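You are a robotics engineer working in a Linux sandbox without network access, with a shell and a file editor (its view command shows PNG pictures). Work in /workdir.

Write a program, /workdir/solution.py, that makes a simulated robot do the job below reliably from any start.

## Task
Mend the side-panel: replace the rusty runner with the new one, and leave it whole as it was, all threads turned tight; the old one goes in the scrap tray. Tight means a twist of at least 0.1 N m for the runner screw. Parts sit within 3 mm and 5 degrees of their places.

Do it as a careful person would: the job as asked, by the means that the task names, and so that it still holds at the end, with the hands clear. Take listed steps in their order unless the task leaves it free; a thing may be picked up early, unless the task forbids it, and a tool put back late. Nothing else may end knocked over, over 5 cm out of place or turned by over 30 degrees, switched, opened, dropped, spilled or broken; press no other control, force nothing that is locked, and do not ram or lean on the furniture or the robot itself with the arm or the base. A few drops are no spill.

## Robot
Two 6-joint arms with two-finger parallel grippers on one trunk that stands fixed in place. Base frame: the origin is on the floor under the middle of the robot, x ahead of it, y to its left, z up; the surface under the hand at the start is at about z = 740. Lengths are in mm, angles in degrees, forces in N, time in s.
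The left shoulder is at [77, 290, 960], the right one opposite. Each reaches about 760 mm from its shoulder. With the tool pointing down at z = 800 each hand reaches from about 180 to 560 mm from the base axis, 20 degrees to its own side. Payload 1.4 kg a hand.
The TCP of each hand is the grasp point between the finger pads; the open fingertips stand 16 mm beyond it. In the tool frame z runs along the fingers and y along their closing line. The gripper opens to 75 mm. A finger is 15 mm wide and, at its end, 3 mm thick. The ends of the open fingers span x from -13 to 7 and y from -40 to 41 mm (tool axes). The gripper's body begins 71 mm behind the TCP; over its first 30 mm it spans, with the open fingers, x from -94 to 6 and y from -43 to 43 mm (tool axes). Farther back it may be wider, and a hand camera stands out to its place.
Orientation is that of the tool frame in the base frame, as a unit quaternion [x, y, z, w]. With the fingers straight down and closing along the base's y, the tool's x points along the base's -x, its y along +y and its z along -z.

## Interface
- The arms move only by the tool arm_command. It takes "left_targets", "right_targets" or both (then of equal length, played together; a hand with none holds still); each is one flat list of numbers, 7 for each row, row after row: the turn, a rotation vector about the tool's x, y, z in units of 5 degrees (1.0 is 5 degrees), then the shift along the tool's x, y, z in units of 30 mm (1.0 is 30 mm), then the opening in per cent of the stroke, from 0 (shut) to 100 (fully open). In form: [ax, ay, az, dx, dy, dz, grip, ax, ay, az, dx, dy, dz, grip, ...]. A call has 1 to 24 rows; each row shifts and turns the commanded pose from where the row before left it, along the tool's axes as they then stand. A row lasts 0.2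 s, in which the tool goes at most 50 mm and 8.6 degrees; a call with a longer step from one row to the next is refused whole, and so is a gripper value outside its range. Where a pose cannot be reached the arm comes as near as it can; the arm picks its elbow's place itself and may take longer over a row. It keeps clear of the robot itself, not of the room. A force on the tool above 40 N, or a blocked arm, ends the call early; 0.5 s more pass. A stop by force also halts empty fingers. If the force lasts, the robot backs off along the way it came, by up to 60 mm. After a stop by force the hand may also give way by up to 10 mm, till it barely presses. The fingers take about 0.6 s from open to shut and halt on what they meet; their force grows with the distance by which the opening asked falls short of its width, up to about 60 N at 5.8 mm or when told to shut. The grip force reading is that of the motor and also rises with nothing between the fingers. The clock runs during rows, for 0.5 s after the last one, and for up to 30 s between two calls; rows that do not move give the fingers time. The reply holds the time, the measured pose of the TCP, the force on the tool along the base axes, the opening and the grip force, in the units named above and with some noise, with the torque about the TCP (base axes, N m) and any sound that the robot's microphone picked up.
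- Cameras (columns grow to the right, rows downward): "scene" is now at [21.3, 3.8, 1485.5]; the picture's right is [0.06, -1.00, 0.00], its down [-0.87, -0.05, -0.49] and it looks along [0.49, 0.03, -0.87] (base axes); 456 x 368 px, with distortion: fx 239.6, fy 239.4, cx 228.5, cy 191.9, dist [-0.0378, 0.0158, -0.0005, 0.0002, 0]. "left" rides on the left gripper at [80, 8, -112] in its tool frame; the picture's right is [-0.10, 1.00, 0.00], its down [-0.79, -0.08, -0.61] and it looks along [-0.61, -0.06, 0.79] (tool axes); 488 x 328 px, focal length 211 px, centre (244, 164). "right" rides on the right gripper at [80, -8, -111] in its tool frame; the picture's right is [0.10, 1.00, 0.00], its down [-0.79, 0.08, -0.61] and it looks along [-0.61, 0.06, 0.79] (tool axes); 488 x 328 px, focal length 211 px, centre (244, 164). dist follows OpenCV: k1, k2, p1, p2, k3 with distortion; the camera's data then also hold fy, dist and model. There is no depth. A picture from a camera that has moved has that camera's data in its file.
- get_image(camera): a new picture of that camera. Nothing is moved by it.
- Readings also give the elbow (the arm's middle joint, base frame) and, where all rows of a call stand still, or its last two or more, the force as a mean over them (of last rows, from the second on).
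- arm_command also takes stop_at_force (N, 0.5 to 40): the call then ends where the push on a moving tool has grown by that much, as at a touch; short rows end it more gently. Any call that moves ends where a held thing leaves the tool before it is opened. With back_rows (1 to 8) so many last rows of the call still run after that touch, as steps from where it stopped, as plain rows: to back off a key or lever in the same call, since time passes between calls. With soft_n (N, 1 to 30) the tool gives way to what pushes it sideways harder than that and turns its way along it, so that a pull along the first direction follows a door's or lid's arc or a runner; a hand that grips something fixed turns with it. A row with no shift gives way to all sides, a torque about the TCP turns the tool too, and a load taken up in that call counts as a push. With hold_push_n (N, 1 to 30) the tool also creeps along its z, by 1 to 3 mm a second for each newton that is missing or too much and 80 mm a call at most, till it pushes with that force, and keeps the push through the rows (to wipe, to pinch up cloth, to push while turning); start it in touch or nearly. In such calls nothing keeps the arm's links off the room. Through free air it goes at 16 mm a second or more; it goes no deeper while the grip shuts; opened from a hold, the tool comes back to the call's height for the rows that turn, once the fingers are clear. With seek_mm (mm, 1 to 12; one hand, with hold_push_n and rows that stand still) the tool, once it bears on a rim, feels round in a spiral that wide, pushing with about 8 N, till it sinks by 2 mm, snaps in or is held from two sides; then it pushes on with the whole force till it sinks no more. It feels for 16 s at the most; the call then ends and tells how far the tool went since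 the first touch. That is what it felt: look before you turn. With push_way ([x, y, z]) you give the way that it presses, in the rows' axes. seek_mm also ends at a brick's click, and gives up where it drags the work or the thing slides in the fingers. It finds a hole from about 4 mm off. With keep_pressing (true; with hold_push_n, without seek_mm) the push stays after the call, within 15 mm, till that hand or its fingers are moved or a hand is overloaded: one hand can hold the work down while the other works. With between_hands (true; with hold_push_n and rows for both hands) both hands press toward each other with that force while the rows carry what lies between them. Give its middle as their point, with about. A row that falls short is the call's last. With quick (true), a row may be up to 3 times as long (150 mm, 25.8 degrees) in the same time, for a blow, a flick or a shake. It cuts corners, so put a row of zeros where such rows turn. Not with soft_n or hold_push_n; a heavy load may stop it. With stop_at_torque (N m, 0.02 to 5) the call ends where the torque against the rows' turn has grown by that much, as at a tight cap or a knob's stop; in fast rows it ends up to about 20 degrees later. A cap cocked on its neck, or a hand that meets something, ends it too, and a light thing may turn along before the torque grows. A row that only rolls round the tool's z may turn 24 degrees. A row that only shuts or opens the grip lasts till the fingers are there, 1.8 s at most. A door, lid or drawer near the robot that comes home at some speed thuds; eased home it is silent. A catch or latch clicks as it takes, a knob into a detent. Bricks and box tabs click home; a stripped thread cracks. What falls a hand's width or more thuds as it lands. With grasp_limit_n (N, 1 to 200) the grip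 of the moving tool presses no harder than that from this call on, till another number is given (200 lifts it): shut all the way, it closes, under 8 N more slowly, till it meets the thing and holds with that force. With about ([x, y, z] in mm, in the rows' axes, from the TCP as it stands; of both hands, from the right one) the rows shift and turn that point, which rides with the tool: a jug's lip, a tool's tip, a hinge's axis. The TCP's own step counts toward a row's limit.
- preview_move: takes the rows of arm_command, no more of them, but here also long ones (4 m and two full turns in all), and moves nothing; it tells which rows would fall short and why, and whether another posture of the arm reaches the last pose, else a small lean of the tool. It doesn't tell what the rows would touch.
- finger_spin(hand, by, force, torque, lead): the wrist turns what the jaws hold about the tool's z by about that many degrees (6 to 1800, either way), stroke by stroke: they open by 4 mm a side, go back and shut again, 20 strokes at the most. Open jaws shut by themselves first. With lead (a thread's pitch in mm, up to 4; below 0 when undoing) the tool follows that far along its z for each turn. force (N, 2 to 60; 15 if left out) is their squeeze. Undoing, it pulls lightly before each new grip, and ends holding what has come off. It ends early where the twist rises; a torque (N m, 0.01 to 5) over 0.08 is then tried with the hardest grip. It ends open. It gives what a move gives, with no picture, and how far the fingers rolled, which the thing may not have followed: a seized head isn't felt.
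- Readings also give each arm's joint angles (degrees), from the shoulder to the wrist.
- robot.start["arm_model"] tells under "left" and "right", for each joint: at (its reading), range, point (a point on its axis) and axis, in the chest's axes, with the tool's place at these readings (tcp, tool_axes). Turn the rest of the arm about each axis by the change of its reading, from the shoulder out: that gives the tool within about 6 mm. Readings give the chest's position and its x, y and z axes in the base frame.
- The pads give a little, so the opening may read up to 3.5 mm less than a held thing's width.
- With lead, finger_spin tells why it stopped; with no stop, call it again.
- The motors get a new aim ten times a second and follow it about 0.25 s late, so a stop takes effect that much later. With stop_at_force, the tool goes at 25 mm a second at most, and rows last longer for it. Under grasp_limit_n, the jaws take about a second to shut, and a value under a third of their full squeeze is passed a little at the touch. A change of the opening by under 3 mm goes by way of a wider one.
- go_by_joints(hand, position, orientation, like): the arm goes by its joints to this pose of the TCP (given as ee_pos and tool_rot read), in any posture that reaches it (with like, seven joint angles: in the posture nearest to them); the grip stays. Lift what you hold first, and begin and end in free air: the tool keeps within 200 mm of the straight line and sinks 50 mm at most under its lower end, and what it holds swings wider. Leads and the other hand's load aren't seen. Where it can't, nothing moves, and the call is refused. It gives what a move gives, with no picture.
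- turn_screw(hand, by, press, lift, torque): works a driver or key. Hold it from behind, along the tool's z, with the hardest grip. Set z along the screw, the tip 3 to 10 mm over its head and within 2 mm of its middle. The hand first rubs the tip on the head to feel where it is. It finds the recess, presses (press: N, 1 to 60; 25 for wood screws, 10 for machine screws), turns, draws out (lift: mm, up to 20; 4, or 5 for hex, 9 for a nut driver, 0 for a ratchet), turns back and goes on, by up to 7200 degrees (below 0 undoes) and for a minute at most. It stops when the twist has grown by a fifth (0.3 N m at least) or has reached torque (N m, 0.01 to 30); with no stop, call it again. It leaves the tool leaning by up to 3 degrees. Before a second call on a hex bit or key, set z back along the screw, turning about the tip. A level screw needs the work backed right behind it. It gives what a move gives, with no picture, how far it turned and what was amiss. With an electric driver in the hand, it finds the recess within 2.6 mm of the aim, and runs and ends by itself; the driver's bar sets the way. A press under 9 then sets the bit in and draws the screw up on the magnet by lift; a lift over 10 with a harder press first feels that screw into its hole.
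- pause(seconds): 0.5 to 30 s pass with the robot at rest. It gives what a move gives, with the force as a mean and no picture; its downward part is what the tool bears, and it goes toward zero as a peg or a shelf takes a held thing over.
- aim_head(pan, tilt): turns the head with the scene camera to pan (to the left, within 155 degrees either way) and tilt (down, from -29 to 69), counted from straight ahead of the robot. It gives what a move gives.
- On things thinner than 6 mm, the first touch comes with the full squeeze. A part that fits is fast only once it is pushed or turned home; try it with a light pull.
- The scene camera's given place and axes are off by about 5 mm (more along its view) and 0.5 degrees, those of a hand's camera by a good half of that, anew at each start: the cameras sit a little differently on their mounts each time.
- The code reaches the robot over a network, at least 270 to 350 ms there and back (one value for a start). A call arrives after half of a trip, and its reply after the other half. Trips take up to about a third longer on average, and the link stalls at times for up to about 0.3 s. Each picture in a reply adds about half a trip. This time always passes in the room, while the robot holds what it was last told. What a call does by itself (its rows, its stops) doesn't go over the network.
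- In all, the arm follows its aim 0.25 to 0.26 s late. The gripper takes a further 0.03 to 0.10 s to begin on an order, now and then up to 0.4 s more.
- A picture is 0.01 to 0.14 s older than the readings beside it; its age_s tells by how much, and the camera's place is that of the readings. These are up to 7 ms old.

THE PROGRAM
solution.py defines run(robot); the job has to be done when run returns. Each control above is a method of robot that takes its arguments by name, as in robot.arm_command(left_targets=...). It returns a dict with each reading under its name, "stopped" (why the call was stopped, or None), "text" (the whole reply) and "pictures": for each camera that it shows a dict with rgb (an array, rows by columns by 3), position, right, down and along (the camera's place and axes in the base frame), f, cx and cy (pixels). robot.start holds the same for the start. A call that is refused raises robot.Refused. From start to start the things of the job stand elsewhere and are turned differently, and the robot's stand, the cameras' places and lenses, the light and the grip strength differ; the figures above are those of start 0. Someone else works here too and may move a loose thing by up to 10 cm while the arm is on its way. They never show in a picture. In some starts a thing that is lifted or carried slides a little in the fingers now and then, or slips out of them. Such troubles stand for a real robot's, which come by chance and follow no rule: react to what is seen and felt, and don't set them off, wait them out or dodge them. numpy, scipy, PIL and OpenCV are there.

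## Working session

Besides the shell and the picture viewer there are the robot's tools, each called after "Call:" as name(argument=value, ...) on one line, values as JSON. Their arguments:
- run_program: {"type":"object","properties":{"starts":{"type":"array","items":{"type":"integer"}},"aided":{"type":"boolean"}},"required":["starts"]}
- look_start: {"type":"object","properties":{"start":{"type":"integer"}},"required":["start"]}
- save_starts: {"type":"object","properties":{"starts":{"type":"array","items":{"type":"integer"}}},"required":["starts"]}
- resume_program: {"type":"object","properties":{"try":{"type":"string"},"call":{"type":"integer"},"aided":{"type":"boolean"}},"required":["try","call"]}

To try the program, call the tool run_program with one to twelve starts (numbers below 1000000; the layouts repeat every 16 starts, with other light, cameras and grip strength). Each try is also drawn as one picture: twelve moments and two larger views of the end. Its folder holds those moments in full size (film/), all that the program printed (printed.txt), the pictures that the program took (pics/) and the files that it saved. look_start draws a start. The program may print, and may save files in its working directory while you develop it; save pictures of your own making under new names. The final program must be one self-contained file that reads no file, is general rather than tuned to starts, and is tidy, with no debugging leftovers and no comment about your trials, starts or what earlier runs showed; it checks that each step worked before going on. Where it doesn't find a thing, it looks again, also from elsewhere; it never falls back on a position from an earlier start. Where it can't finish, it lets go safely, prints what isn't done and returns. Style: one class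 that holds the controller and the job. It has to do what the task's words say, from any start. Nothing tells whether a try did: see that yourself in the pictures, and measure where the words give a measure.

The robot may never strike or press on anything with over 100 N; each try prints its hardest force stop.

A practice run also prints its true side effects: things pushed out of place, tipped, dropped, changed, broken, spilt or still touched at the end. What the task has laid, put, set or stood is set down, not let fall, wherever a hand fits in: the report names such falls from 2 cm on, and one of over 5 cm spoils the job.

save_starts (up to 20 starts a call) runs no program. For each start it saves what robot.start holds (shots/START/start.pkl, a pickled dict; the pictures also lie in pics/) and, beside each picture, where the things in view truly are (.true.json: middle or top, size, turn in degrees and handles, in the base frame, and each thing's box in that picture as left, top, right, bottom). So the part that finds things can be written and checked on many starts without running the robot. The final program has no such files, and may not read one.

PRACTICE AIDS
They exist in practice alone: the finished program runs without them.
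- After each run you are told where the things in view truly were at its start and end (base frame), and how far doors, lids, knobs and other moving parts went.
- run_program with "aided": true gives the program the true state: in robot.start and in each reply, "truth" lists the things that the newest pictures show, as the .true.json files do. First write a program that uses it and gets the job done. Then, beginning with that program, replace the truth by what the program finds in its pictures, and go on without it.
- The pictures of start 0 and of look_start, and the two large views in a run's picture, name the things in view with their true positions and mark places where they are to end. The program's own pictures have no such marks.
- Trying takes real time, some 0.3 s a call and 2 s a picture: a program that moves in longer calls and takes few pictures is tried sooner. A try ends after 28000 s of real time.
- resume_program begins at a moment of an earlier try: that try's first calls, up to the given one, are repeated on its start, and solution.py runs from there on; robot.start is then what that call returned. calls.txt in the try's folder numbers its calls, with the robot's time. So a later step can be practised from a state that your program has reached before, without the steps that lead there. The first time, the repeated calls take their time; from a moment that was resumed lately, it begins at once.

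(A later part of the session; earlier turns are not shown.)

```bash
cd /workdir; cat src/a_head.py src/b_arm.py
```

```text
"""Mend the side-panel: swap its rusty runner for the new one.

The screws are turned with the fingertips and wait in the screw stand meanwhile.
Places are given in the jig's frame (origin on the table under the panel's middle,
y along the panel); the hand cameras keep each arm's model true to that frame.
"""
from itertools import product

import cv2
import numpy as np
from scipy.spatial.transform import Rotation

HANDS = ("left", "right")
JOINTS = [0, 1, 3, 4, 5, 6]
PLAY = np.array([0.12, 0.12, 0.15, 0.22, 0.25, 0.3])     # degrees
DRIFT = 0.006
TABLE_Z = 740.0
BOARD = 27.3                    # heights over the table
FLOOR = BOARD + 1.3
STAND = 19.3
SEAT = np.array([-25.0, 0.0, BOARD])
SCREW_YS = (-85.0, 10.0, 105.0)
PANEL_HOLES = [(SEAT[0], y, FLOOR) for y in SCREW_YS]
STAND_HOLES = [(x, 224.9, STAND) for x in (-35.0, 0.0, 35.0)]
SLOTS = ((55, 7.5), (-22, 3.8), (-50, 7.5))     # along a runner: middle and half length
SHANK = 10.6
TURNS = 6                       # from tight to the thread's end, 1 mm each
CORNER = np.array([6.0, 0, 16])  # the fingertips' lowest corner, in the tool's frame
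HAND_BALLS = np.array([(-60, 0, -85, 60), (80, 0, -112, 35), (-43, 0, -180, 55), (0, 0, -10, 45)])
CRUISE = 75.0                   # height of the fingertips on their way

# Looks: log brightness and log red-to-blue, counted from the table's.
TABLE, PINE, OAK, RAIL = (0, 0), (0.45, 0.35), (0.15, 0.75), (0.35, 0.55)
RUST, STEEL, BLACK, PAINT = (-0.45, 0.65), (0.3, -0.12), (-0.9, 0), (-0.55, 0.1)
SHINE, RED, PINK = (0.4, -0.05), (-0.2, 0.9), (0.1, 0.65)
MIRROR = (np.nan, -0.1)         # bare steel may show any brightness

# Stencils for the view from above. Each part is a sum of (cue, x0, x1, y0, y1, weight); the parts multiply.
GRID = np.dstack([*np.mgrid[-600:601:4, -600:601:4], np.zeros((301, 301))])
JIG_STENCIL = [[("warm", -85, 85, -172, 172, 2), ("warm", -120, 120, -200, 200, -2), ("warm", -60, 60, 208, 240, 0.3),
                ("dark", -45, -5, -125, 125, 0.4), ("dark", 5, 45, -125, 125, -0.4)]]
TRAY_STENCIL = [[("red", -50, 50, -145, 145, 2), ("red", -76, 76, -172, 172, -2)]]
DRIVER_STENCIL = [[("blue", -64, 64, -20, 20, 1.5), ("blue", -96, 96, -60, 60, -1.5)]]
RUNNER_STENCIL = [[("edge", -24, -16, -124, 124, 1.5), ("edge", 16, 24, -124, 124, 1.5), ("edge", -40, 40, -160, 160, -3),
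                   ("dark", -16, 16, -100, 124, -0.5), ("warm", -16, 16, -124, 124, -1)],
                  [("dark", -12, 12, -122, -110, 1.5), ("dark", -32, 32, -148, -84, -1.5),
                   ("light", -60, 60, -170, -130, -1)]]


def frame(rot=None, pos=(0, 0, 0)):
    pose = np.eye(4)
    pose[:3, :3], pose[:3, 3] = np.eye(3) if rot is None else rot, pos
    return pose


def spin(degrees):
    """Rotation matrix of a rotation vector in degrees."""
    return cv2.Rodrigues(np.radians(np.asarray(degrees, float)))[0]


def flat(x, y, z=0.0, yaw=0.0):
    return frame(spin([0, 0, yaw]), (x, y, z))


def nudge(step):
    """Pose of a shift in mm and a rotation vector in degrees; apart() undoes it."""
    return frame(spin(step[3:]), step[:3])


def apart(pose):
    return np.r_[pose[:3, 3], Rotation.from_matrix(pose[:3, :3]).as_rotvec(degrees=True)]


def inv(pose):
    return frame(pose[:3, :3].T, -pose[:3, :3].T @ pose[:3, 3])


def carry(pose, points):
    return np.asarray(points, float) @ pose[:3, :3].T + pose[:3, 3]


def wrap(degrees):
    return (degrees + 180) % 360 - 180


def yaw_of(pose):
    return np.degrees(np.arctan2(pose[1, 0], pose[0, 0]))


def pointing(azimuth, lean):
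    """Tool axes with the fingers down, leaning toward the azimuth, the camera behind them."""
    return spin([0, 0, azimuth]) @ spin([0, -lean, 0]) @ np.diag([-1.0, 1.0, -1.0])


def spread_of(*deviations):
    return np.diag(np.square(deviations, dtype=float))


def placed(rot, point, at):
    """The tool's pose with these axes that brings its own point to a place."""
    return frame(rot, np.asarray(at, float) - rot @ point)


def pinch_point(lean):
    """The point of the tool that is level with the fingertips' lowest corner and suits a screw's axis."""
    angle = np.radians(lean)
    back = 1 + 0.7 / np.tan(angle)
    return CORNER + back * np.array([-np.cos(angle), 0, np.sin(angle)])


def raised(pose, height):
    return flat(0, 0, height) @ pose


def box(x0, x1, y0, y1, z0, z1, look, at=(0, 0, 0)):
    return np.r_[np.minimum((x0, y0, z0), (x1, y1, z1)) + at,
                 np.maximum((x0, y0, z0), (x1, y1, z1)) + at, look]


def jig_boxes():
    boxes = [box(-85, 85, -172, 172, 1, 8.8, PINE), box(-63, 63, -150, 150, 8.8, BOARD, OAK),
             box(33, 63, -150, 150, BOARD, 42, RAIL), box(-61.8, 61.8, 206.7, 243.1, 1, STAND, RAIL),
             box(-36.5, -13.5, -138.7, -129.3, BOARD, BOARD + 0.1, PAINT)]
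    for end in (-1, 1):
        boxes.append(box(-85, 85, 150 * end, 172 * end, 8.8, 20.2, PINE))
        boxes += [box(63 * s, 85 * s, 110 * end, 150 * end, 8.8, 20.2, PINE) for s in (-1, 1)]
    return boxes


def runner_boxes(look, at=(0, 0, 0)):
    """A runner about the middle of its underside, with its stop toward -y."""
    boxes = [box(-22.1, 22.1, -125, 125, 0, 1.3, look, at), box(-13.4, 13.4, -123.4, -108.4, 1.3, 10, BLACK, at)]
    boxes += [box(-2.1, 2.1, y - half, y + half, 1.3, 1.4, BLACK, at) for y, half in SLOTS]
    for side in (-1, 1):
        boxes.append(box(20.8 * side, 22.1 * side, -125, 125, 1.3, 10.8, look, at))
        if look is RUST:
            boxes.append(box(17.5 * side, 20.8 * side, 28, 96, 8.7, 9.6, SHINE, at))
    return boxes


def runner_solids(pose):
    """The corners of a runner in short lengths."""
    return [carry(pose, [(x, y + end, z) for x in (-23, 23) for end in (0, 50) for z in (0, 11)])
            for y in range(-125, 125, 50)]


def tray_boxes():
    boxes = [box(-47, 47, -142, 142, 0, 4, PINK)]
    for side in (-1, 1):
        boxes += [box(47 * side, 50 * side, -145, 145, 0, 28, RED), box(-50, 50, 142 * side, 145 * side, 0, 28, RED)]
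    return boxes


def shape(boxes, rings=(), ground=TABLE, either=False):
    """Points along the edges of boxes and of level rings (x, y, z, radius, contrast inward).

    With either, an edge may be lighter on either side.
    """
    boxes, rows = np.array(boxes), []
    for low, high in zip(boxes[:, :3], boxes[:, 3:6]):
        for axis in range(3):
            length = high[axis] - low[axis]
            if length < 4:
                continue
            mark = high[2] - low[2] < 0.5
            count = max(2, int(length / (2 if mark else 5)))
            for first in (low, high):
                for second in (high,) if mark else (low, high):
                    points = np.zeros((count, 8))
                    points[:, axis] = low[axis] + length * (np.arange(count) + 0.75) / (count + 0.5)
                    one, other = [k for k in range(3) if k != axis]
                    points[:, one], points[:, other], points[:, 3 + axis] = first[one], second[other], 1
                    rows.append(points)
    for x, y, z, radius, *contrast in rings:
        for angle in np.arange(10) * np.pi / 5:
            c, s = np.cos(angle), np.sin(angle)
            rows.append([[x + radius * c, y + radius * s, z, -s, c, 0, *contrast]])
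    rows = np.concatenate(rows)
    rows = rows[np.unique(rows[:, :6].round(1), axis=0, return_index=True)[1]]
    return {"boxes": boxes, "points": rows[:, :3], "along": rows[:, 3:6], "contrast": rows[:, 6:],
            "ground": ground, "either": either}


def fingertips(gap):
    """The outline of both fingers as a hand's camera sees it, in the tool's frame."""
    lines = [((6.4, 2.3, 14), (7.4, 5.8, -10), 1), ((7.4, 6.9, -15), (8.4, 14.1, -35), 1),
             ((-9.3, 0, 10), (-26.6, 0, -14), -1)]
    rows = []
    for side in (-1, 1):
        for *ends, sign in lines:
            start, end = (np.array(ends) + (0, gap / 2, 0)) * (1, side, 1)
            along = (end - start) / np.linalg.norm(end - start)
            rows += [[*point, *along, side * sign, 0] for point in np.linspace(start, end, 12)]
    rows = np.array(rows)
    return {"boxes": np.array([box(0, 1, 0, 1, 900, 901, TABLE)]), "ground": TABLE, "either": False,
            "points": rows[:, :3], "along": rows[:, 3:6], "contrast": rows[:, 6:]}


RUSTY = shape(runner_boxes(RUST), ground=OAK)
NEW_ON_TABLE = shape(runner_boxes(STEEL), either=True)
NEW_ON_PANEL = shape(runner_boxes(MIRROR), ground=OAK)
TRAY = shape(tray_boxes())


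class Failed(Exception):
    """A step did not work and cannot be made good."""


class Mender:
    def __init__(self, robot):
        self.robot = robot
        self.now = dict(robot.start)
        self.random = np.random.default_rng(1)
        self.chain = {hand: self.read_chain(robot.start["arm_model"][hand]) for hand in HANDS}
        self.aim = {hand: self.reading(hand) for hand in HANDS}
        self.grip = {hand: self.gap(hand) for hand in HANDS}
        # Estimated: the jig's place, and each arm's joint offsets, joint play, overall bias and camera mount.
        names = ("offset", "play", "bias", "mount")
        self.part = {hand: {name: slice(4 + 24 * k + 6 * n, 10 + 24 * k + 6 * n) for n, name in enumerate(names)}
                     for k, hand in enumerate(HANDS)}
        arm = np.r_[1.0, 1.3, 1.0, 3.5, 1.8, 1.8, PLAY, 14, 8, 8, 0.7, 1.3, 1.0, 2.2, 3.0, 3.0, 0.3, 0.3, 0.3]
        self.state, self.spread = np.zeros(52), np.diag(np.r_[6.0, 6.0, 1.0, 0.5, arm, arm] ** 2)
        self.seen_at = {hand: self.joints(hand) for hand in HANDS}
        self.mount = {}
        self.on_panel = runner_boxes(RUST, SEAT)
        self.screws = {hole: 0.0 for hole in PANEL_HOLES}     # how high each stands out of its hole
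        self.lag = {hand: np.zeros(6) for hand in HANDS}
        self.hidden = []                # solids on the jig that the fixture leaves out
        self.held = {}                  # a carried runner's pose in the tool's frame
        self.head = self.now["head pan, tilt"]
        self.from_base = self.driver = None

    # ------------------------------------------------------------------ the arms' models

    def read_chain(self, model):
        chest = frame(np.array(self.now["chest axes"], float).T, self.now["chest position"])
        axes = np.array(model["axis"], float)[JOINTS] @ chest[:3, :3].T
        tool = frame(Rotation.from_matrix(np.array(model["tool_axes"]).T).as_matrix(), model["tcp"])
        return {"at": np.array(model["at"])[JOINTS], "range": np.array(model["range"])[JOINTS], "tool": chest @ tool,
                "point": carry(chest, model["point"])[JOINTS], "axis": axes / np.linalg.norm(axes, axis=1)[:, None]}

    def forward(self, hand, angles):
        """The tool's pose in the base frame, and its shift and turn for a degree of each joint."""
        chain, pose, points, axes = self.chain[hand], np.eye(4), [], []
        for point, axis, angle in zip(chain["point"], chain["axis"], angles - chain["at"]):
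            points.append(carry(pose, point))
            axes.append(pose[:3, :3] @ axis)
            turn = spin(axis * angle)
            pose = pose @ frame(turn, point - turn @ point)
        pose = pose @ chain["tool"]
        return pose, np.c_[np.radians(np.cross(axes, pose[:3, 3] - points)), axes].T

    def inverse(self, hand, pose, angles):
        """Joint angles for a pose in the base frame, and by how many mm they miss it."""
        low, high = self.chain[hand]["range"].T
        weight = np.array([1, 1, 1, 3.5, 3.5, 3.5])
        for _ in range(40):
            here, rates = self.forward(hand, angles)
            miss = weight * np.r_[pose[:3, 3] - here[:3, 3], apart(pose @ inv(here))[3:]]
            rates = weight[:, None] * rates
            change = np.linalg.solve(rates.T @ rates + 0.03 * np.eye(6), rates.T @ miss)
            moved = np.clip(angles + change * min(1, 25 / (np.abs(change).max() + 1e-9)), low - 8, high + 8)
            if np.abs(moved - angles).max() < 0.002:
                break
            angles = moved
        return angles, np.linalg.norm(miss)

    def reading(self, hand):
        return frame(Rotation.from_quat(self.now[hand + "_tool_rot"]).as_matrix(), self.now[hand + "_ee_pos"])

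    def joints(self, hand):
        return self.inverse(hand, self.reading(hand), np.array(self.now[hand + "_joint angles"])[JOINTS])[0]

    def gap(self, hand):
        return self.now[hand + "_finger_gap"]

    def jig(self, state):
        return flat(state[0], state[1], TABLE_Z + state[2], state[3])

    def slack(self, hand, state):
        return state[self.part[hand]["offset"]] + state[self.part[hand]["play"]]

    def tool_at(self, hand, angles, state):
        """Where the tool truly is, in the jig's frame, when the joints read these angles."""
        pose, bias = self.forward(hand, angles + self.slack(hand, state))[0], state[self.part[hand]["bias"]]
        return inv(self.jig(state)) @ frame(spin(bias[3:]) @ pose[:3, :3], pose[:3, 3] + bias[:3])

    def angles_for(self, hand, pose, angles):
        """What the joints read when the tool truly has this pose in the jig's frame, and the miss in mm."""
        pose, bias = self.jig(self.state) @ pose, self.state[self.part[hand]["bias"]]
        slack = self.slack(hand, self.state)
        angles, miss = self.inverse(hand, frame(spin(-bias[3:]) @ pose[:3, :3], pose[:3, 3] - bias[:3]), angles + slack)
        return angles - slack, miss

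    def tool(self, hand):
        return self.tool_at(hand, self.joints(hand), self.state)

    def lens(self, hand, state):
        """The hand camera's pose in the tool's frame."""
        return self.mount[hand] @ nudge(state[self.part[hand]["mount"]])

    def age(self, hand):
        """The farther an arm has moved since its last picture, the less that picture tells."""
        angles, part = self.joints(hand), self.part[hand]
        way = np.abs(angles - self.seen_at[hand])
        self.seen_at[hand] = angles
        keep = np.ones(len(self.state))
        keep[part["play"]] = np.exp(-0.05 - way / 2 - way.max() / 30)
        self.state *= keep
        self.spread *= np.outer(keep, keep)
        self.spread[part["play"], part["play"]] += np.diag(PLAY ** 2 * (1 - keep[part["play"]] ** 2))
        self.spread[part["offset"], part["offset"]] += np.eye(6) * DRIFT ** 2 * way.max()

    def expect(self, predict):
        """A pose that follows from the state, and its nudge for a unit of each of the state's parts."""
        pose = predict(self.state)
        units = 1e-3 * np.eye(len(self.state))
        return pose, 1e3 * np.array([apart(predict(self.state + unit) @ inv(pose)) for unit in units]).T

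    def learn(self, predict, rates, pose, spread):
        """Takes in that the predicted pose is this one, now known within this spread."""
        before = rates @ self.spread @ rates.T
        gain = self.spread @ rates.T @ np.linalg.inv(before)
        for _ in range(4):
            self.state = self.state + gain @ apart(pose @ inv(predict(self.state)))
        self.spread = self.spread - gain @ (before - spread) @ gain.T
        self.spread = (self.spread + self.spread.T) / 2

    def fixture(self):
        """The jig, the stand and the panel with what is on them now."""
        rings = [(x, y, z + out + 2.7, 5.3, 0.3, -0.5) for (x, y, z), out in self.screws.items()]
        rings += [(*hole, 2.6, -1, -0.3) for hole in STAND_HOLES if hole not in self.screws]
        return shape(jig_boxes() + self.on_panel, rings)

    def find_mount(self, hand, picture):
        """Learns from the open fingers' outline how the hand's camera sits; tells whether they showed."""
        view = self.prepare(picture)
        self.mount[hand] = inv(self.reading(hand)) @ view["given"]

        def predict(state):
            return self.lens(hand, state)

        camera, rates = self.expect(predict)
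        step, after, good, _ = self.fit(view, fingertips(self.gap(hand)), camera, rates @ self.spread @ rates.T)
        if good > 40:
            self.learn(predict, rates, nudge(step) @ camera, after)
        return good > 40

    def take_in(self, hand, picture):
        """Corrects the arm's model by the jig's edges in a hand's picture; tells how many of them fit."""
        view = self.prepare(picture)
        self.age(hand)
        angles, to_lens = self.joints(hand), inv(self.lens(hand, self.state))
        view = self.masked(view, [carry(to_lens, solid) for solid in self.hand_solids(self.gap(hand))])

        def predict(state):
            return self.tool_at(hand, angles, state) @ self.lens(hand, state)

        camera, rates = self.expect(predict)
        hidden = [carry(inv(camera), solid) for solid in self.hidden]
        if hand in self.held:
            hidden += runner_solids(to_lens @ self.held[hand])
        rest = self.masked(view, hidden)
        body, play, known = self.fixture(), self.part[hand]["play"], self.spread
        for widen in (0, 0.7, 2):
            self.spread = known.copy()
            self.spread[play, play] += widen ** 2 * np.eye(6)
            step, after, good, shown = self.fit(rest, body, camera, rates @ self.spread @ rates.T)
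            view["found"] = good > 25 and good > 0.42 * shown
            if view["found"] or shown < 25:
                break
        if view["found"]:
            self.learn(predict, rates, nudge(step) @ camera, after)
        else:
            self.spread = known
        view["camera"], view["score"] = predict(self.state), (good, shown, widen)
        view["step"] = (nudge(step) @ camera @ to_lens)[:3, 3] - (camera @ to_lens)[:3, 3]
        return view
```

```bash
cd /workdir; cat src/c_vision.py src/d_move.py
```

```text
    # ------------------------------------------------------------------ pictures

    @staticmethod
    def project(view, camera, points):
        seen = (np.asarray(points, float) - camera[:3, 3]) @ camera[:3, :3]
        return seen[..., :2] / np.maximum(seen[..., 2:], 1) * view["f"] + view["centre"]

    @staticmethod
    def sample(image, pixels):
        pixels = np.float32(pixels - 0.5)
        return cv2.remap(image, pixels[..., 0], pixels[..., 1], cv2.INTER_LINEAR)

    @staticmethod
    def slopes(view, blur):
        """Slopes of brightness and warmth, scaled so that a step reads about its height."""
        if blur not in view["slopes"]:
            free = np.float32(~view["mask"])[..., None]
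            looks = cv2.GaussianBlur(view["looks"] * free, (0, 0), blur)
            looks /= cv2.GaussianBlur(free, (0, 0), blur)[..., None] + 1e-4
            both = [cv2.Sobel(looks, cv2.CV_32F, k, 1 - k, ksize=1) for k in (1, 0)]
            inner = cv2.erode(free, np.ones((3, 3)), borderValue=0)[..., None]
            view["slopes"][blur] = np.dstack(both) * inner * np.float32(1.25 * np.hypot(blur, 0.9))
        return view["slopes"][blur]

    @staticmethod
    def cast(body, eye, targets):
        """Where rays first meet a body (1 is at the target), and how it looks there."""
        rays = targets - eye + 1e-9
        low, high = ((body["boxes"][:, None, k:k + 3] - eye) / rays for k in (0, 3))
        enter = np.minimum(low, high)
        reach = np.where((enter.max(2) < np.maximum(low, high).min(2)) & (enter.max(2) > 0), enter.max(2), np.inf)
        first, each = reach.argmin(0), np.arange(len(rays))
        looks = body["boxes"][first, 6:] - np.outer(enter[first, each].argmax(1) < 2, (0.45, 0))
        reach = reach[first, each]
        return reach, np.where(np.isfinite(reach)[:, None], looks, body["ground"])

    def edges(self, view, body, camera):
        """The edge points that should show, their normals in the picture and their contrast."""
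        eye, points, along = camera[:3, 3], body["points"], body["along"]
        depth = (points - eye) @ camera[:3, 2]
        across = np.cross(along, points - eye)
        across *= (1.2 * depth / view["f"] / np.linalg.norm(across, axis=1))[:, None]
        sides = np.array([self.cast(body, eye, points + across * side)[1] for side in (1, -1)])
        sides = np.nan_to_num(np.where(np.isnan(sides) & (sides[::-1] > -0.8), sides[::-1], sides))
        contrast = sides[0] - sides[1]
        contrast = np.where(body["contrast"].any(1)[:, None], body["contrast"], contrast)
        size = np.linalg.norm(contrast, axis=1)
        keep = (size > 0.2) & (depth > 30) & ((1 - self.cast(body, eye, points)[0]) * depth < 0.3)
        points, along, across = points[keep], along[keep], across[keep]
        pixels = self.project(view, camera, points)
        normals = (self.project(view, camera, points + along) - pixels) @ [[0, 1], [-1, 0]]
        normals *= np.sign(((self.project(view, camera, points + across) - pixels) * normals).sum(1))[:, None]
        normals /= np.linalg.norm(normals, axis=1)[:, None] + 1e-9
        return points, normals, contrast[keep] / size[keep, None]

    @staticmethod
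    def strength(slopes, normals, contrast, either):
        """From 0 to 1: how well the slopes agree with an edge of this direction and contrast."""
        dx, dy = (slopes[..., k] * contrast[..., 0] + slopes[..., k + 1] * contrast[..., 1] for k in (0, 2))
        step = dx * normals[..., 0] + dy * normals[..., 1]
        step = np.abs(step) if either else step
        return step, np.maximum(step - np.abs(dx * normals[..., 1] - dy * normals[..., 0]), 0)

    def pixel_rates(self, view, camera, points, normals):
        """Pixels that each edge point moves along its normal for each unit of a nudge of the camera."""
        seen = (points - camera[:3, 3]) @ camera[:3, :3]
        depth = seen[:, 2:]
        rate = np.c_[normals / depth, -(normals * seen[:, :2]).sum(1)[:, None] / depth ** 2] @ camera[:3, :3].T
        return -view["f"] * np.c_[rate, np.radians(np.cross(points, rate))]

    def in_sight(self, view, pixels):
        return self.sample(view["clear"], pixels[None])[0] > 0.99

    def search(self, view, body, camera, spread, count=500):
        """Coarse to fine random search for the nudges of the camera under which the body fits best."""
        points, normals, contrast = self.edges(view, body, camera)
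        values, axes = np.linalg.eigh(spread)
        root = axes * np.sqrt(np.maximum(values, 0))
        near = np.all(np.abs(self.project(view, camera, points) - view["centre"]) < view["centre"] + 20, axis=1)
        if near.sum() < 20:
            return [np.zeros(6)]
        pick = self.random.permutation(np.flatnonzero(near))[:300]
        points, normals, contrast = points[pick], normals[pick], contrast[pick]
        width = np.sqrt(((self.pixel_rates(view, camera, points, normals) @ root) ** 2).sum(1).mean())
        best, scale = np.zeros((1, 6)), 1.4
        while True:
            tries = np.r_[best, best[self.random.integers(len(best), size=count)]
                          + scale * self.random.normal(size=(count, 6))]
            steps = tries @ root.T
            turns = Rotation.from_rotvec(steps[:, 3:], degrees=True).as_matrix()
            pixels = self.project(view, camera, (points - steps[:, None, :3]) @ turns)
            blur = 2.0 ** np.clip(round(np.log2(width * scale / 3)), 0, 3)
            fit = self.strength(self.sample(self.slopes(view, blur), pixels), normals, contrast, body["either"])[1]
            score = (fit / (fit + 0.15)).sum(1) - 0.5 * (tries ** 2).sum(1)
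            best = tries[np.argsort(-score)[:25]]
            if width * scale < 1.2:
                return best[[0, 3, 12]] @ root.T
            scale *= 0.68

    def refine(self, view, body, camera, spread, step):
        """Draws the edges onto the picture: the nudge, its spread, and the points that fit and show."""
        slopes, know = self.slopes(view, 0.7), np.linalg.inv(spread + 1e-6 * np.eye(6))
        for reach in (3.5, 2.5, 2, 1.5, 1.5):
            moved = nudge(step) @ camera
            points, normals, contrast = self.edges(view, body, moved)
            pixels = self.project(view, moved, points)
            shown = self.in_sight(view, pixels) if len(points) else np.zeros(0, bool)
            if shown.sum() < 15:
                return step, spread, 0.0, 1
            points, normals, contrast, pixels = (a[shown] for a in (points, normals, contrast, pixels))
            offsets, each = np.arange(-reach - 1, reach + 1.1, 0.5), np.arange(len(points))
            rise, fit = self.strength(self.sample(slopes, pixels[:, None] + offsets[:, None] * normals[:, None]),
                                      normals[:, None], contrast[:, None], body["either"])
            peak = (rise[:, 2:-2] >= rise[:, 1:-3]) & (rise[:, 2:-2] > rise[:, 3:-1])
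            fit = peak * (fit / (fit + 0.08))[:, 2:-2]
            at = (fit * np.exp(-(offsets[2:-2] / reach) ** 2)).argmax(1)
            around = at[:, None] + np.arange(5)
            hump = np.maximum(rise[each[:, None], around] - 0.6 * rise[each, at + 2][:, None], 0) + 1e-9
            miss, fit = (hump * offsets[around]).sum(1) / hump.sum(1), fit[each, at]
            rates, change = self.pixel_rates(view, moved, points, normals), np.zeros(6)
            for _ in range(4):
                left = miss - rates @ change
                weight = 1.5 * fit ** 2 / (1 + (left / (0.3 * reach + 0.2)) ** 2) ** 2
                sure = rates.T @ (rates * weight[:, None]) + know
                change = np.linalg.solve(sure, rates.T @ (weight * miss) - know @ step)
            step = apart(nudge(change) @ nudge(step))
        return step, np.linalg.inv(sure), (fit * np.exp(-(left / 0.9) ** 2)).sum(), len(points)

    def fit(self, view, body, camera, spread):
        """Fits a body, from a camera pose in the body's frame that is known within this spread."""
        fits = [self.refine(view, body, camera, spread, step) for step in self.search(view, body, camera, spread)]
        return max(fits, key=lambda found: found[2])

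    def locate(self, view, body, guess, spread):
        """A body's pose in the jig's frame from a guess at it, or None if it isn't seen there."""
        camera = inv(guess) @ view["camera"]
        step, _, good, shown = self.fit(view, body, camera, spread)
        self.fit_score = good, shown
        return view["camera"] @ inv(nudge(step) @ camera) if good > max(20, 0.35 * shown) else None

    def prepare(self, picture):
        rgb = picture["rgb"]
        if "dist" in picture:
            lens = np.array([[picture["f"], 0, picture["cx"] - 0.5], [0, picture["fy"], picture["cy"] - 0.5], [0, 0, 1]])
            plain = lens.copy()
            plain[1, 1] = picture["f"]
            rgb = cv2.undistort(rgb, lens, np.asarray(picture["dist"], float), None, plain)
        colour = np.float32(rgb) + 25
        axes = Rotation.from_matrix(np.array([picture[k] for k in ("right", "down", "along")], float).T)
        view = {"rgb": rgb, "f": picture["f"], "centre": np.array([picture["cx"], picture["cy"]]),
                "looks": np.dstack([np.log(colour.mean(2)), np.log(colour[..., 0] / colour[..., 2])]),
                "given": frame(axes.as_matrix(), picture["position"])}
        return self.masked(view, [])

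    def masked(self, view, solids, margin=4):
        """The view less the outlines of these solids, each a set of corners in the camera's frame."""
        mask = np.uint8(view.get("mask", np.zeros(view["rgb"].shape[:2])))
        for corners in solids:
            if corners[:, 2].min() < 10:
                continue
            outline = cv2.convexHull(np.int32(self.project(view, np.eye(4), corners)))
            cv2.fillConvexPoly(mask, outline, 1)
            cv2.polylines(mask, [outline], True, 1, 2 * margin + 1)
        clear = cv2.erode(np.float32(mask == 0), np.ones((7, 7)), borderValue=0)
        return {**view, "mask": mask > 0, "clear": clear, "slopes": {}}

    @staticmethod
    def hand_solids(gap):
        """The fingers and the gripper's body, in the tool's frame."""
        def slab(x0, x1, inner, thick, z, side):
            return [(x, side * y, z) for x in (x0, x1) for y in (inner, inner + thick)]
        solids = [slab(-75, 8, -52, 104, -60, 1) + slab(-75, 8, -52, 104, -100, 1)]
        for side in (-1, 1):
            middle = slab(-28, 9, gap / 2, 9, -12, side)
            solids += [slab(-5, 7, gap / 2, 3, 17, side) + middle, middle + slab(-80, 11, gap / 2, 25, -58, side)]
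        return solids

    # ------------------------------------------------------------------ moving

    def call(self, name, **arguments):
        reply = getattr(self.robot, name)(**arguments)
        self.now.update(reply)
        return reply

    def look(self, hand):
        return self.take_in(hand, self.call("get_image", camera=hand)["pictures"][hand])

    def send(self, hand, path, **options):
        """Plays one row for each (pose as read, opening in mm); longer steps are split. Tells why it stopped."""
        rows, aim, scale = [], self.aim[hand], 3 if options.get("quick") else 1
        for pose, gap in path:
            step = apart(inv(aim) @ pose)
            count = int(np.ceil(max(np.linalg.norm(step[:3]) / 48, np.linalg.norm(step[3:]) / 8.4, 1e-3) / scale))
            for k in range(count):
                shift = spin(-step[3:] * k / count) @ step[:3] / count
                rows.append([*step[3:] / count / 5, *shift / 30, min(100.0, gap / 0.75)])
            aim = pose
        self.aim[hand], self.grip[hand] = path[-1]
        for first in range(0, len(rows), 24):
            numbers = [float(number) for row in rows[first:first + 24] for number in row]
            stopped = self.call("arm_command", **{hand + "_targets": numbers}, **options)["stopped"]
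            if stopped:
                self.aim[hand] = self.reading(hand)
                return stopped
        return None

    def follow(self, hand, poses, gap=None, lag=0, **options):
        """Sets the grip, then plays a row for each pose in the jig's frame, allowing for a lag of the joints."""
        angles, path = self.joints(hand), [] if gap is None else [(self.aim[hand], gap)]
        for pose in poses:
            angles = self.angles_for(hand, pose, angles)[0]
            path.append((self.forward(hand, angles - lag)[0], self.grip[hand] if gap is None else gap))
        return self.send(hand, path, **options)

    def squeeze(self, hand, gap):
        return self.send(hand, [(self.aim[hand], gap)])

    def bearing(self, hand, place):
        """The direction from the shoulder to a place in the jig's frame."""
        x, y, _ = place - carry(inv(self.jig(self.state)), self.chain[hand]["point"][0])
        return np.degrees(np.arctan2(y, x))

    def posture(self, hand, pose):
        """Joint angles for a pose, and how many degrees they keep from where the arm is not to be trusted."""
        side, bearing = (1 if hand == "right" else -1), self.bearing(hand, pose[:3, 3])
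        guess = np.array([side * (bearing + self.state[3]), 30, 80, 50, 90, side * wrap(bearing - yaw_of(pose) - 180)])
        angles, miss = self.angles_for(hand, pose, guess)
        low, high = self.chain[hand]["range"].T
        return angles, min(*(angles - low - 4), *(high - angles - 4), angles[2] - 42) - miss

    def room(self, pose, balls):
        """How far balls (x, y, z, radius) that ride with a pose keep from the electric driver and its block."""
        if self.driver is None:
            return np.inf
        points = carry(pose, balls[:, :3])
        width = np.where(points[:, 2] - balls[:, 3] < 75, 65, 25)
        return (np.linalg.norm(points[:, :2] - self.driver, axis=1) - balls[:, 3] - width).min()

    def ease(self, hand, poses):
        """The least margin, of the joints in degrees or of the hand from the driver in mm, at these poses."""
        return min(min(self.posture(hand, pose)[1], self.room(pose, HAND_BALLS)) for pose in poses)

    def route(self, hand, angles, poses):
        """Joint angles, a row apart, that lead evenly from these angles through the poses."""
        steps = []
        for pose in poses:
            goal = self.posture(hand, pose)[0]
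            way = [self.forward(hand, between)[0] for between in np.linspace(angles, goal, 7)]
            moves = np.array([apart(inv(one) @ other) for one, other in zip(way, way[1:])])
            rows = 6 * max(np.linalg.norm(moves[:, :3], axis=1).max() / 46, np.linalg.norm(moves[:, 3:], axis=1).max() / 8)
            steps += list(np.linspace(angles, goal, int(rows) + 2)[1:])
            angles = goal
        return steps

    def travel(self, hand, poses, gap=None):
        gap = self.grip[hand] if gap is None else gap
        steps = self.route(hand, self.joints(hand), poses)
        if self.send(hand, [(self.forward(hand, angles)[0], gap) for angles in steps]):
            raise Failed(f"the {hand} arm was stopped on its way")

    def lifted(self, hand, height=CRUISE):
        """The tool's pose straight above where it is, with the fingertips at least this high."""
        pose = self.tool(hand)
        return raised(pose, max(0, height - carry(pose, CORNER)[2]))

    def park(self, hand):
        side = 1 if hand == "left" else -1
        rest = inv(self.jig(self.state)) @ frame(pointing(25 * side, 10), (230, 420 * side, TABLE_Z + 220))
        if np.linalg.norm(self.tool(hand)[:3, 3] - rest[:3, 3]) > 60:
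            self.travel(hand, [self.lifted(hand, 110), rest])

    def go_over(self, hand, pose, gap=None):
        """Clears the other arm away and brings this one to cruising height over a pose."""
        self.park(HANDS[hand == "left"])
        over = raised(pose, max(0, CRUISE - carry(pose, CORNER)[2]))
        far = np.linalg.norm(over[:2, 3] - self.tool(hand)[:2, 3]) > 220
        self.travel(hand, [self.lifted(hand)] + [raised(over, 30)] * int(far) + [over], gap)

    def approach(self, hand, pose):
        """Comes down to a pose always by the same way, so that the joints' friction leaves the same lag."""
        angle = np.radians(self.bearing(hand, pose[:3, 3]))
        side = np.array([-np.sin(angle), np.cos(angle)])
        way = [(0, 22), (10, 34), (20, 34), (10, 28), (0, 19), (0, 11), (0, 5), (0, 0)]
        self.follow(hand, [flat(*side * swing, height) @ pose for swing, height in way], lag=self.lag[hand])
        self.lag[hand] = self.joints(hand) - self.inverse(hand, self.aim[hand], self.joints(hand))[0]

    def settle(self, hand, pose, points, tolerance, tries=5):
        """Hovers until these points of the tool are where this pose has them; tells by how much they miss."""
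        for _ in range(tries):
            self.approach(hand, pose)
            miss = np.linalg.norm((carry(self.tool(hand), points) - carry(pose, points)) * (1, 1, 0.4), axis=-1).max()
            if miss < tolerance:
                break
        self.say("  settled", _ + 1, round(miss, 2))
        return miss

    def sink(self, hand, pose, depth, **options):
        """Goes on slowly downward from a pose that was settled at."""
        depths = np.linspace(0, depth, int(np.ceil(abs(depth) / 4)) + 1)[1:]
        return self.follow(hand, [raised(pose, -down) for down in depths], lag=self.lag[hand], **options)
```

```bash
cd /workdir; cat src/e_find.py src/f_screws.py
```

```text
    # ------------------------------------------------------------------ finding things

    def top_view(self, view, camera, height, yaw):
        """Cues from 0 to 1 on a level plane, in axes turned by yaw: rows run along x and columns along y."""
        pixels = self.project(view, inv(flat(0, 0, height, yaw)) @ camera, GRID)
        colour = np.log(np.float32(self.sample(view["rgb"], pixels)) + 25)
        table = np.median(colour[70:-70:3, 70:-70:3], axis=(0, 1))
        red, green, blue = np.moveaxis(colour - table, 2, 0)
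        light = cv2.GaussianBlur((red + green + blue) / 3, (0, 0), 0.6)
        across, along = np.abs(np.gradient(light))
        edge = np.maximum(across - along, 0)
        cues = {"warm": (red - blue) / 0.4, "red": (2 * red - 3 * green + blue) / 0.5 - 0.4, "dark": -light / 0.6,
                "light": light / 0.3 - 1, "blue": (blue - red) / 0.5 - 1, "edge": edge / (edge + 0.04)}
        return {name: np.float32(np.clip(cue, 0, 1)) for name, cue in cues.items()}

    def on_grid(self, mask, places):
        return self.sample(np.float32(mask), (places[..., 1::-1] - GRID[0, 0, :2]) / 4 + 0.5)

    def spot(self, view, camera, height, stencil, allowed, turn):
        """The level pose at which a stencil matches best, of those with their middle allowed, and its score."""
        axis, parts, best = np.arange(-248, 249, 4), [{} for _ in stencil], (None, -1)
        for kernels, terms in zip(parts, stencil):
            for cue, x0, x1, y0, y1, weight in terms:
                patch = np.outer((axis >= x0) & (axis <= x1), (axis >= y0) & (axis <= y1))
                kernels[cue] = kernels.get(cue, 0) + np.float32(patch * weight / patch.sum())
        for yaw in range(0, turn, 4):
            cues, places = self.top_view(view, camera, height, yaw), carry(flat(0, 0, 0, yaw), GRID)
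            score = self.on_grid(allowed, places)
            for kernels in parts:
                score *= np.maximum(sum(cv2.filter2D(cues[cue], -1, kernel) for cue, kernel in kernels.items()), 0)
            at = np.unravel_index(score.argmax(), score.shape)
            if score[at] > best[1]:
                best = flat(*places[at], yaw), score[at]
        return best

    def table_top(self, view, camera):
        """The part of the grid that is near and on the table: the plain ground round the jig, with its gaps filled."""
        cues = self.top_view(view, camera, 0, 0)
        labels = cv2.connectedComponents(np.uint8((cues["warm"] < 0.2) & (cues["dark"] < 0.6)), connectivity=4)[1]
        ground = labels == 1 + np.bincount(labels[115:-115, 90:-90].ravel())[1:].argmax()
        self.bare = np.float32(ground)
        table = cv2.fillConvexPoly(np.zeros(ground.shape, np.uint8), cv2.convexHull(cv2.findNonZero(np.uint8(ground))), 1)
        shoulders = carry(camera @ inv(view["given"]), [self.chain[hand]["point"][0] for hand in HANDS])
        near = np.linalg.norm(GRID[..., None, :2] - shoulders[:, :2], axis=3).min(2) < 720
        return (cv2.erode(table, np.ones((9, 9))) > 0) & near

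    def scene(self, attempt=0):
        """A picture from the head with the arms out of the way; further attempts look from a little aside."""
        for hand in HANDS:
            self.park(hand)
        if attempt:
            pan, tilt = self.head
            self.call("aim_head", pan=pan + 12 * (-1) ** attempt, tilt=min(tilt, 64))
        return self.prepare(self.call("get_image", camera="scene")["pictures"]["scene"])

    def find_jig(self, view):
        """The scene camera's pose in the jig's frame, or None."""
        camera = inv(flat(450, 0, TABLE_Z)) @ view["given"]
        pose, score = self.spot(view, camera, 20, JIG_STENCIL, np.linalg.norm(GRID, axis=2) < 350, 360)
        if score < 0.6:
            return None
        step, _, good, shown = self.fit(view, self.fixture(), inv(pose) @ camera, spread_of(6, 6, 3, 0.3, 0.3, 2))
        return nudge(step) @ inv(pose) @ camera if good > 0.4 * shown else None

    def survey(self):
        """Finds the jig, and the electric driver that stands tall beside it."""
        for attempt in range(3):
            view = self.scene(attempt)
            camera = self.find_jig(view)
            if camera is not None:
                jig = view["given"] @ inv(camera)
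                self.state[:4] = jig[0, 3], jig[1, 3], 0, yaw_of(jig)
                self.from_base = inv(jig)
                driver, score = self.spot(view, camera, 172, DRIVER_STENCIL, self.table_top(view, camera), 1)
                self.driver = driver[:2, 3] if score > 0.2 else None
                return
        raise Failed("the panel's jig was not found")

    def find(self, name, height, stencil, within, turn, least):
        """The level pose of a loose thing within this distance of the jig, as the head sees it now."""
        for attempt in range(3):
            view = self.scene(attempt)
            camera = self.from_base @ view["given"]
            allowed = self.table_top(view, camera) & (np.linalg.norm(GRID, axis=2) < within)
            pose, score = self.spot(view, camera, height, stencil, allowed, turn)
            self.say(name, score, apart(pose))
            if score > least:
                return pose
        raise Failed(f"the {name} was not found")

    def locate_runner(self, view, body, guess, spread):
        """As locate, and the runner's slots have to show dark where that pose has them."""
        pose = self.locate(view, body, guess, spread)
        if pose is None:
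            self.say("no runner", self.fit_score)
            return None
        marks = carry(pose, [[(x, y, 1.3) for x in (0, -7, 7)] for y, _ in SLOTS])
        pixels = self.project(view, view["camera"], marks)
        light = self.sample(view["looks"], pixels)[self.in_sight(view, pixels[:, 0]), :, 0]
        darker = light[:, 1:].mean(1) - light[:, 0]
        self.say("runner", "%d/%d" % self.fit_score, darker, apart(inv(guess) @ pose))
        return pose if len(darker) and darker.mean() > 0.08 else None

    # ------------------------------------------------------------------ screws

    def pinching(self, hand, hole, lean, turn=0):
        """The pose with the fingertips on the surface, either side of a hole."""
        return placed(pointing(self.bearing(hand, hole) + turn, lean), pinch_point(lean), hole)

    def plan_turning(self, hole):
        """The hand, its lean and the half stroke that turn the screw in a hole soonest."""
        for half, lean in product((100, 85, 70, 55, 40, 25), (14, 18, 23, 28)):
            margins = {hand: self.ease(hand, [self.pinching(hand, hole, lean, turn) for turn in (-half, 0, half)])
                       for hand in HANDS}
            if max(margins.values()) > 0:
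                return max(margins, key=margins.get), lean, half
        raise Failed("a screw is out of reach")

    def plan_carrying(self, holes):
        """The hand and the one lean with which it reaches all these holes; a held screw keeps its tilt."""
        plans = []
        for hand, lean in product(HANDS, range(14, 42, 3)):
            poses = [raised(self.pinching(hand, hole, lean), height) for hole in holes for height in (0, 45)]
            plans.append((min(self.ease(hand, poses), 6) - lean / 10, hand, lean))
        return max(plans)[1:]

    def straddle(self, hand, pose, point, height=0):
        """Brings the open fingers down on either side of a screw, onto the surface or to a height over it."""
        self.go_over(hand, pose, 20)
        self.approach(hand, raised(pose, 22))
        self.look(hand)
        self.settle(hand, raised(pose, 13), point, 1.2)
        self.sink(hand, raised(pose, 13), 13 - height if height else 16)

    def turn_screw(self, hole, way):
        """Turns a screw with the fingertips: out to its thread's end (way 1) or tight (-1)."""
        hand, lean, half = self.plan_turning(hole)
        point = pinch_point(lean)
        self.straddle(hand, self.pinching(hand, hole, lean, -way * half), point)
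        turned, fix, count = 0.0, np.zeros(3), int(half / 12.5) + 1
        while True:
            stroke = [raised(self.pinching(hand, hole, lean, way * turn), -6) for turn in np.linspace(-half, half, count + 1)]
            before = self.tool(hand)
            watch = {"stop_at_torque": 0.2} if way < 0 else {}
            stopped = self.follow(hand, stroke[1:], 0, quick=True, **watch)
            turned += way * wrap(yaw_of(self.tool(hand) @ inv(before)) - way * half) + half
            twist = -way * self.now[hand + "_wrist_torque"][2]
            self.say("stroke", round(turned), twist, self.gap(hand), self.ft(hand)[0], self.screws_true(hole))
            if turned > (TURNS + (0.4 if way > 0 else 2)) * 360 or way < 0 and (stopped or twist > 0.14):
                break
            self.follow(hand, [flat(*fix * (k + 1) / count) @ pose for k, pose in enumerate(stroke[-2::-1])], 20, quick=True)
            miss = carry(self.tool(hand), point) - hole
            fix[:2] -= 0.3 * miss[:2]
            self.say("   back", miss, fix)
        if way < 0:
            pose = self.tool(hand)
            for turn in (-10, -20, -30):
                self.follow(hand, [flat(*hole[:2], -6, turn) @ flat(*-np.array(hole[:2])) @ pose])
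                self.say("  more", self.ft(hand)[1], self.screws_true(hole))
        self.squeeze(hand, 20)
        self.screws[hole] = TURNS if way > 0 else 0.0

    def take_screw(self, hand, lean, hole):
        """Draws a loose screw out of its hole; gives the pose of its tip in the tool's frame."""
        out = self.screws[hole]
        self.straddle(hand, self.pinching(hand, hole, lean), pinch_point(lean), out * 2 / 3)
        self.say("straddle", carry(self.tool(hand), pinch_point(lean)) - hole, self.ft(hand)[0])
        self.squeeze(hand, 0)
        self.look(hand)
        pose = self.tool(hand)
        self.say("pinch", carry(pose, pinch_point(lean)) - hole, self.gap(hand), self.ft(hand)[0], self.screws_true(hole))
        self.follow(hand, [raised(pose, height) for height in (5, 10, 15, 20, 26, 34)])
        self.say("lifted", self.gap(hand), self.ft(hand)[0], self.screws_true(hole))
        if self.gap(hand) < 6:
            raise Failed("a screw did not stay in the fingers")
        del self.screws[hole]
        return inv(pose) @ flat(hole[0], hole[1], hole[2] + out - SHANK, self.bearing(hand, hole))

    def put_screw(self, hand, tip, hole):
        """Feels the held screw into a hole and lets it go there."""
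        pose, point = flat(*hole, self.bearing(hand, hole)) @ inv(tip), tip[:3, 3]
        self.go_over(hand, pose)
        self.approach(hand, raised(pose, 16))
        self.look(hand)
        self.approach(hand, raised(pose, 5))
        self.look(hand)
        for attempt in range(19):
            angle, radius = 2.4 * attempt, 0.55 * np.sqrt(attempt)
            hover = flat(radius * np.cos(angle), radius * np.sin(angle), 5) @ pose
            if np.linalg.norm((carry(self.tool(hand), point) - carry(hover, point))[:2]) > 0.4 or attempt:
                self.settle(hand, hover, point, 0.5, 3)
            before = carry(self.tool(hand), point) - hole
            self.sink(hand, hover, 15)
            after = carry(self.tool(hand), point) - hole
            self.say("peck", attempt, before, after, self.gap(hand), self.ft(hand)[0], self.screws_true(hole))
            if self.gap(hand) < 6:
                raise Failed("a screw slipped out of the fingers")
            if after[2] < -2.8:
                break
        else:
            raise Failed("a screw did not find its hole")
        self.follow(hand, [], 20)
        self.screws[hole] = TURNS if hole in PANEL_HOLES else 0.0
        self.follow(hand, [raised(self.tool(hand), height) for height in (10, 25)])
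        self.say("let go", self.screws_true(hole))

    def move_screw(self, source, target):
        hand, lean = self.plan_carrying([source, target])
        self.say("move", hand, lean)
        self.put_screw(hand, self.take_screw(hand, lean, source), target)
```

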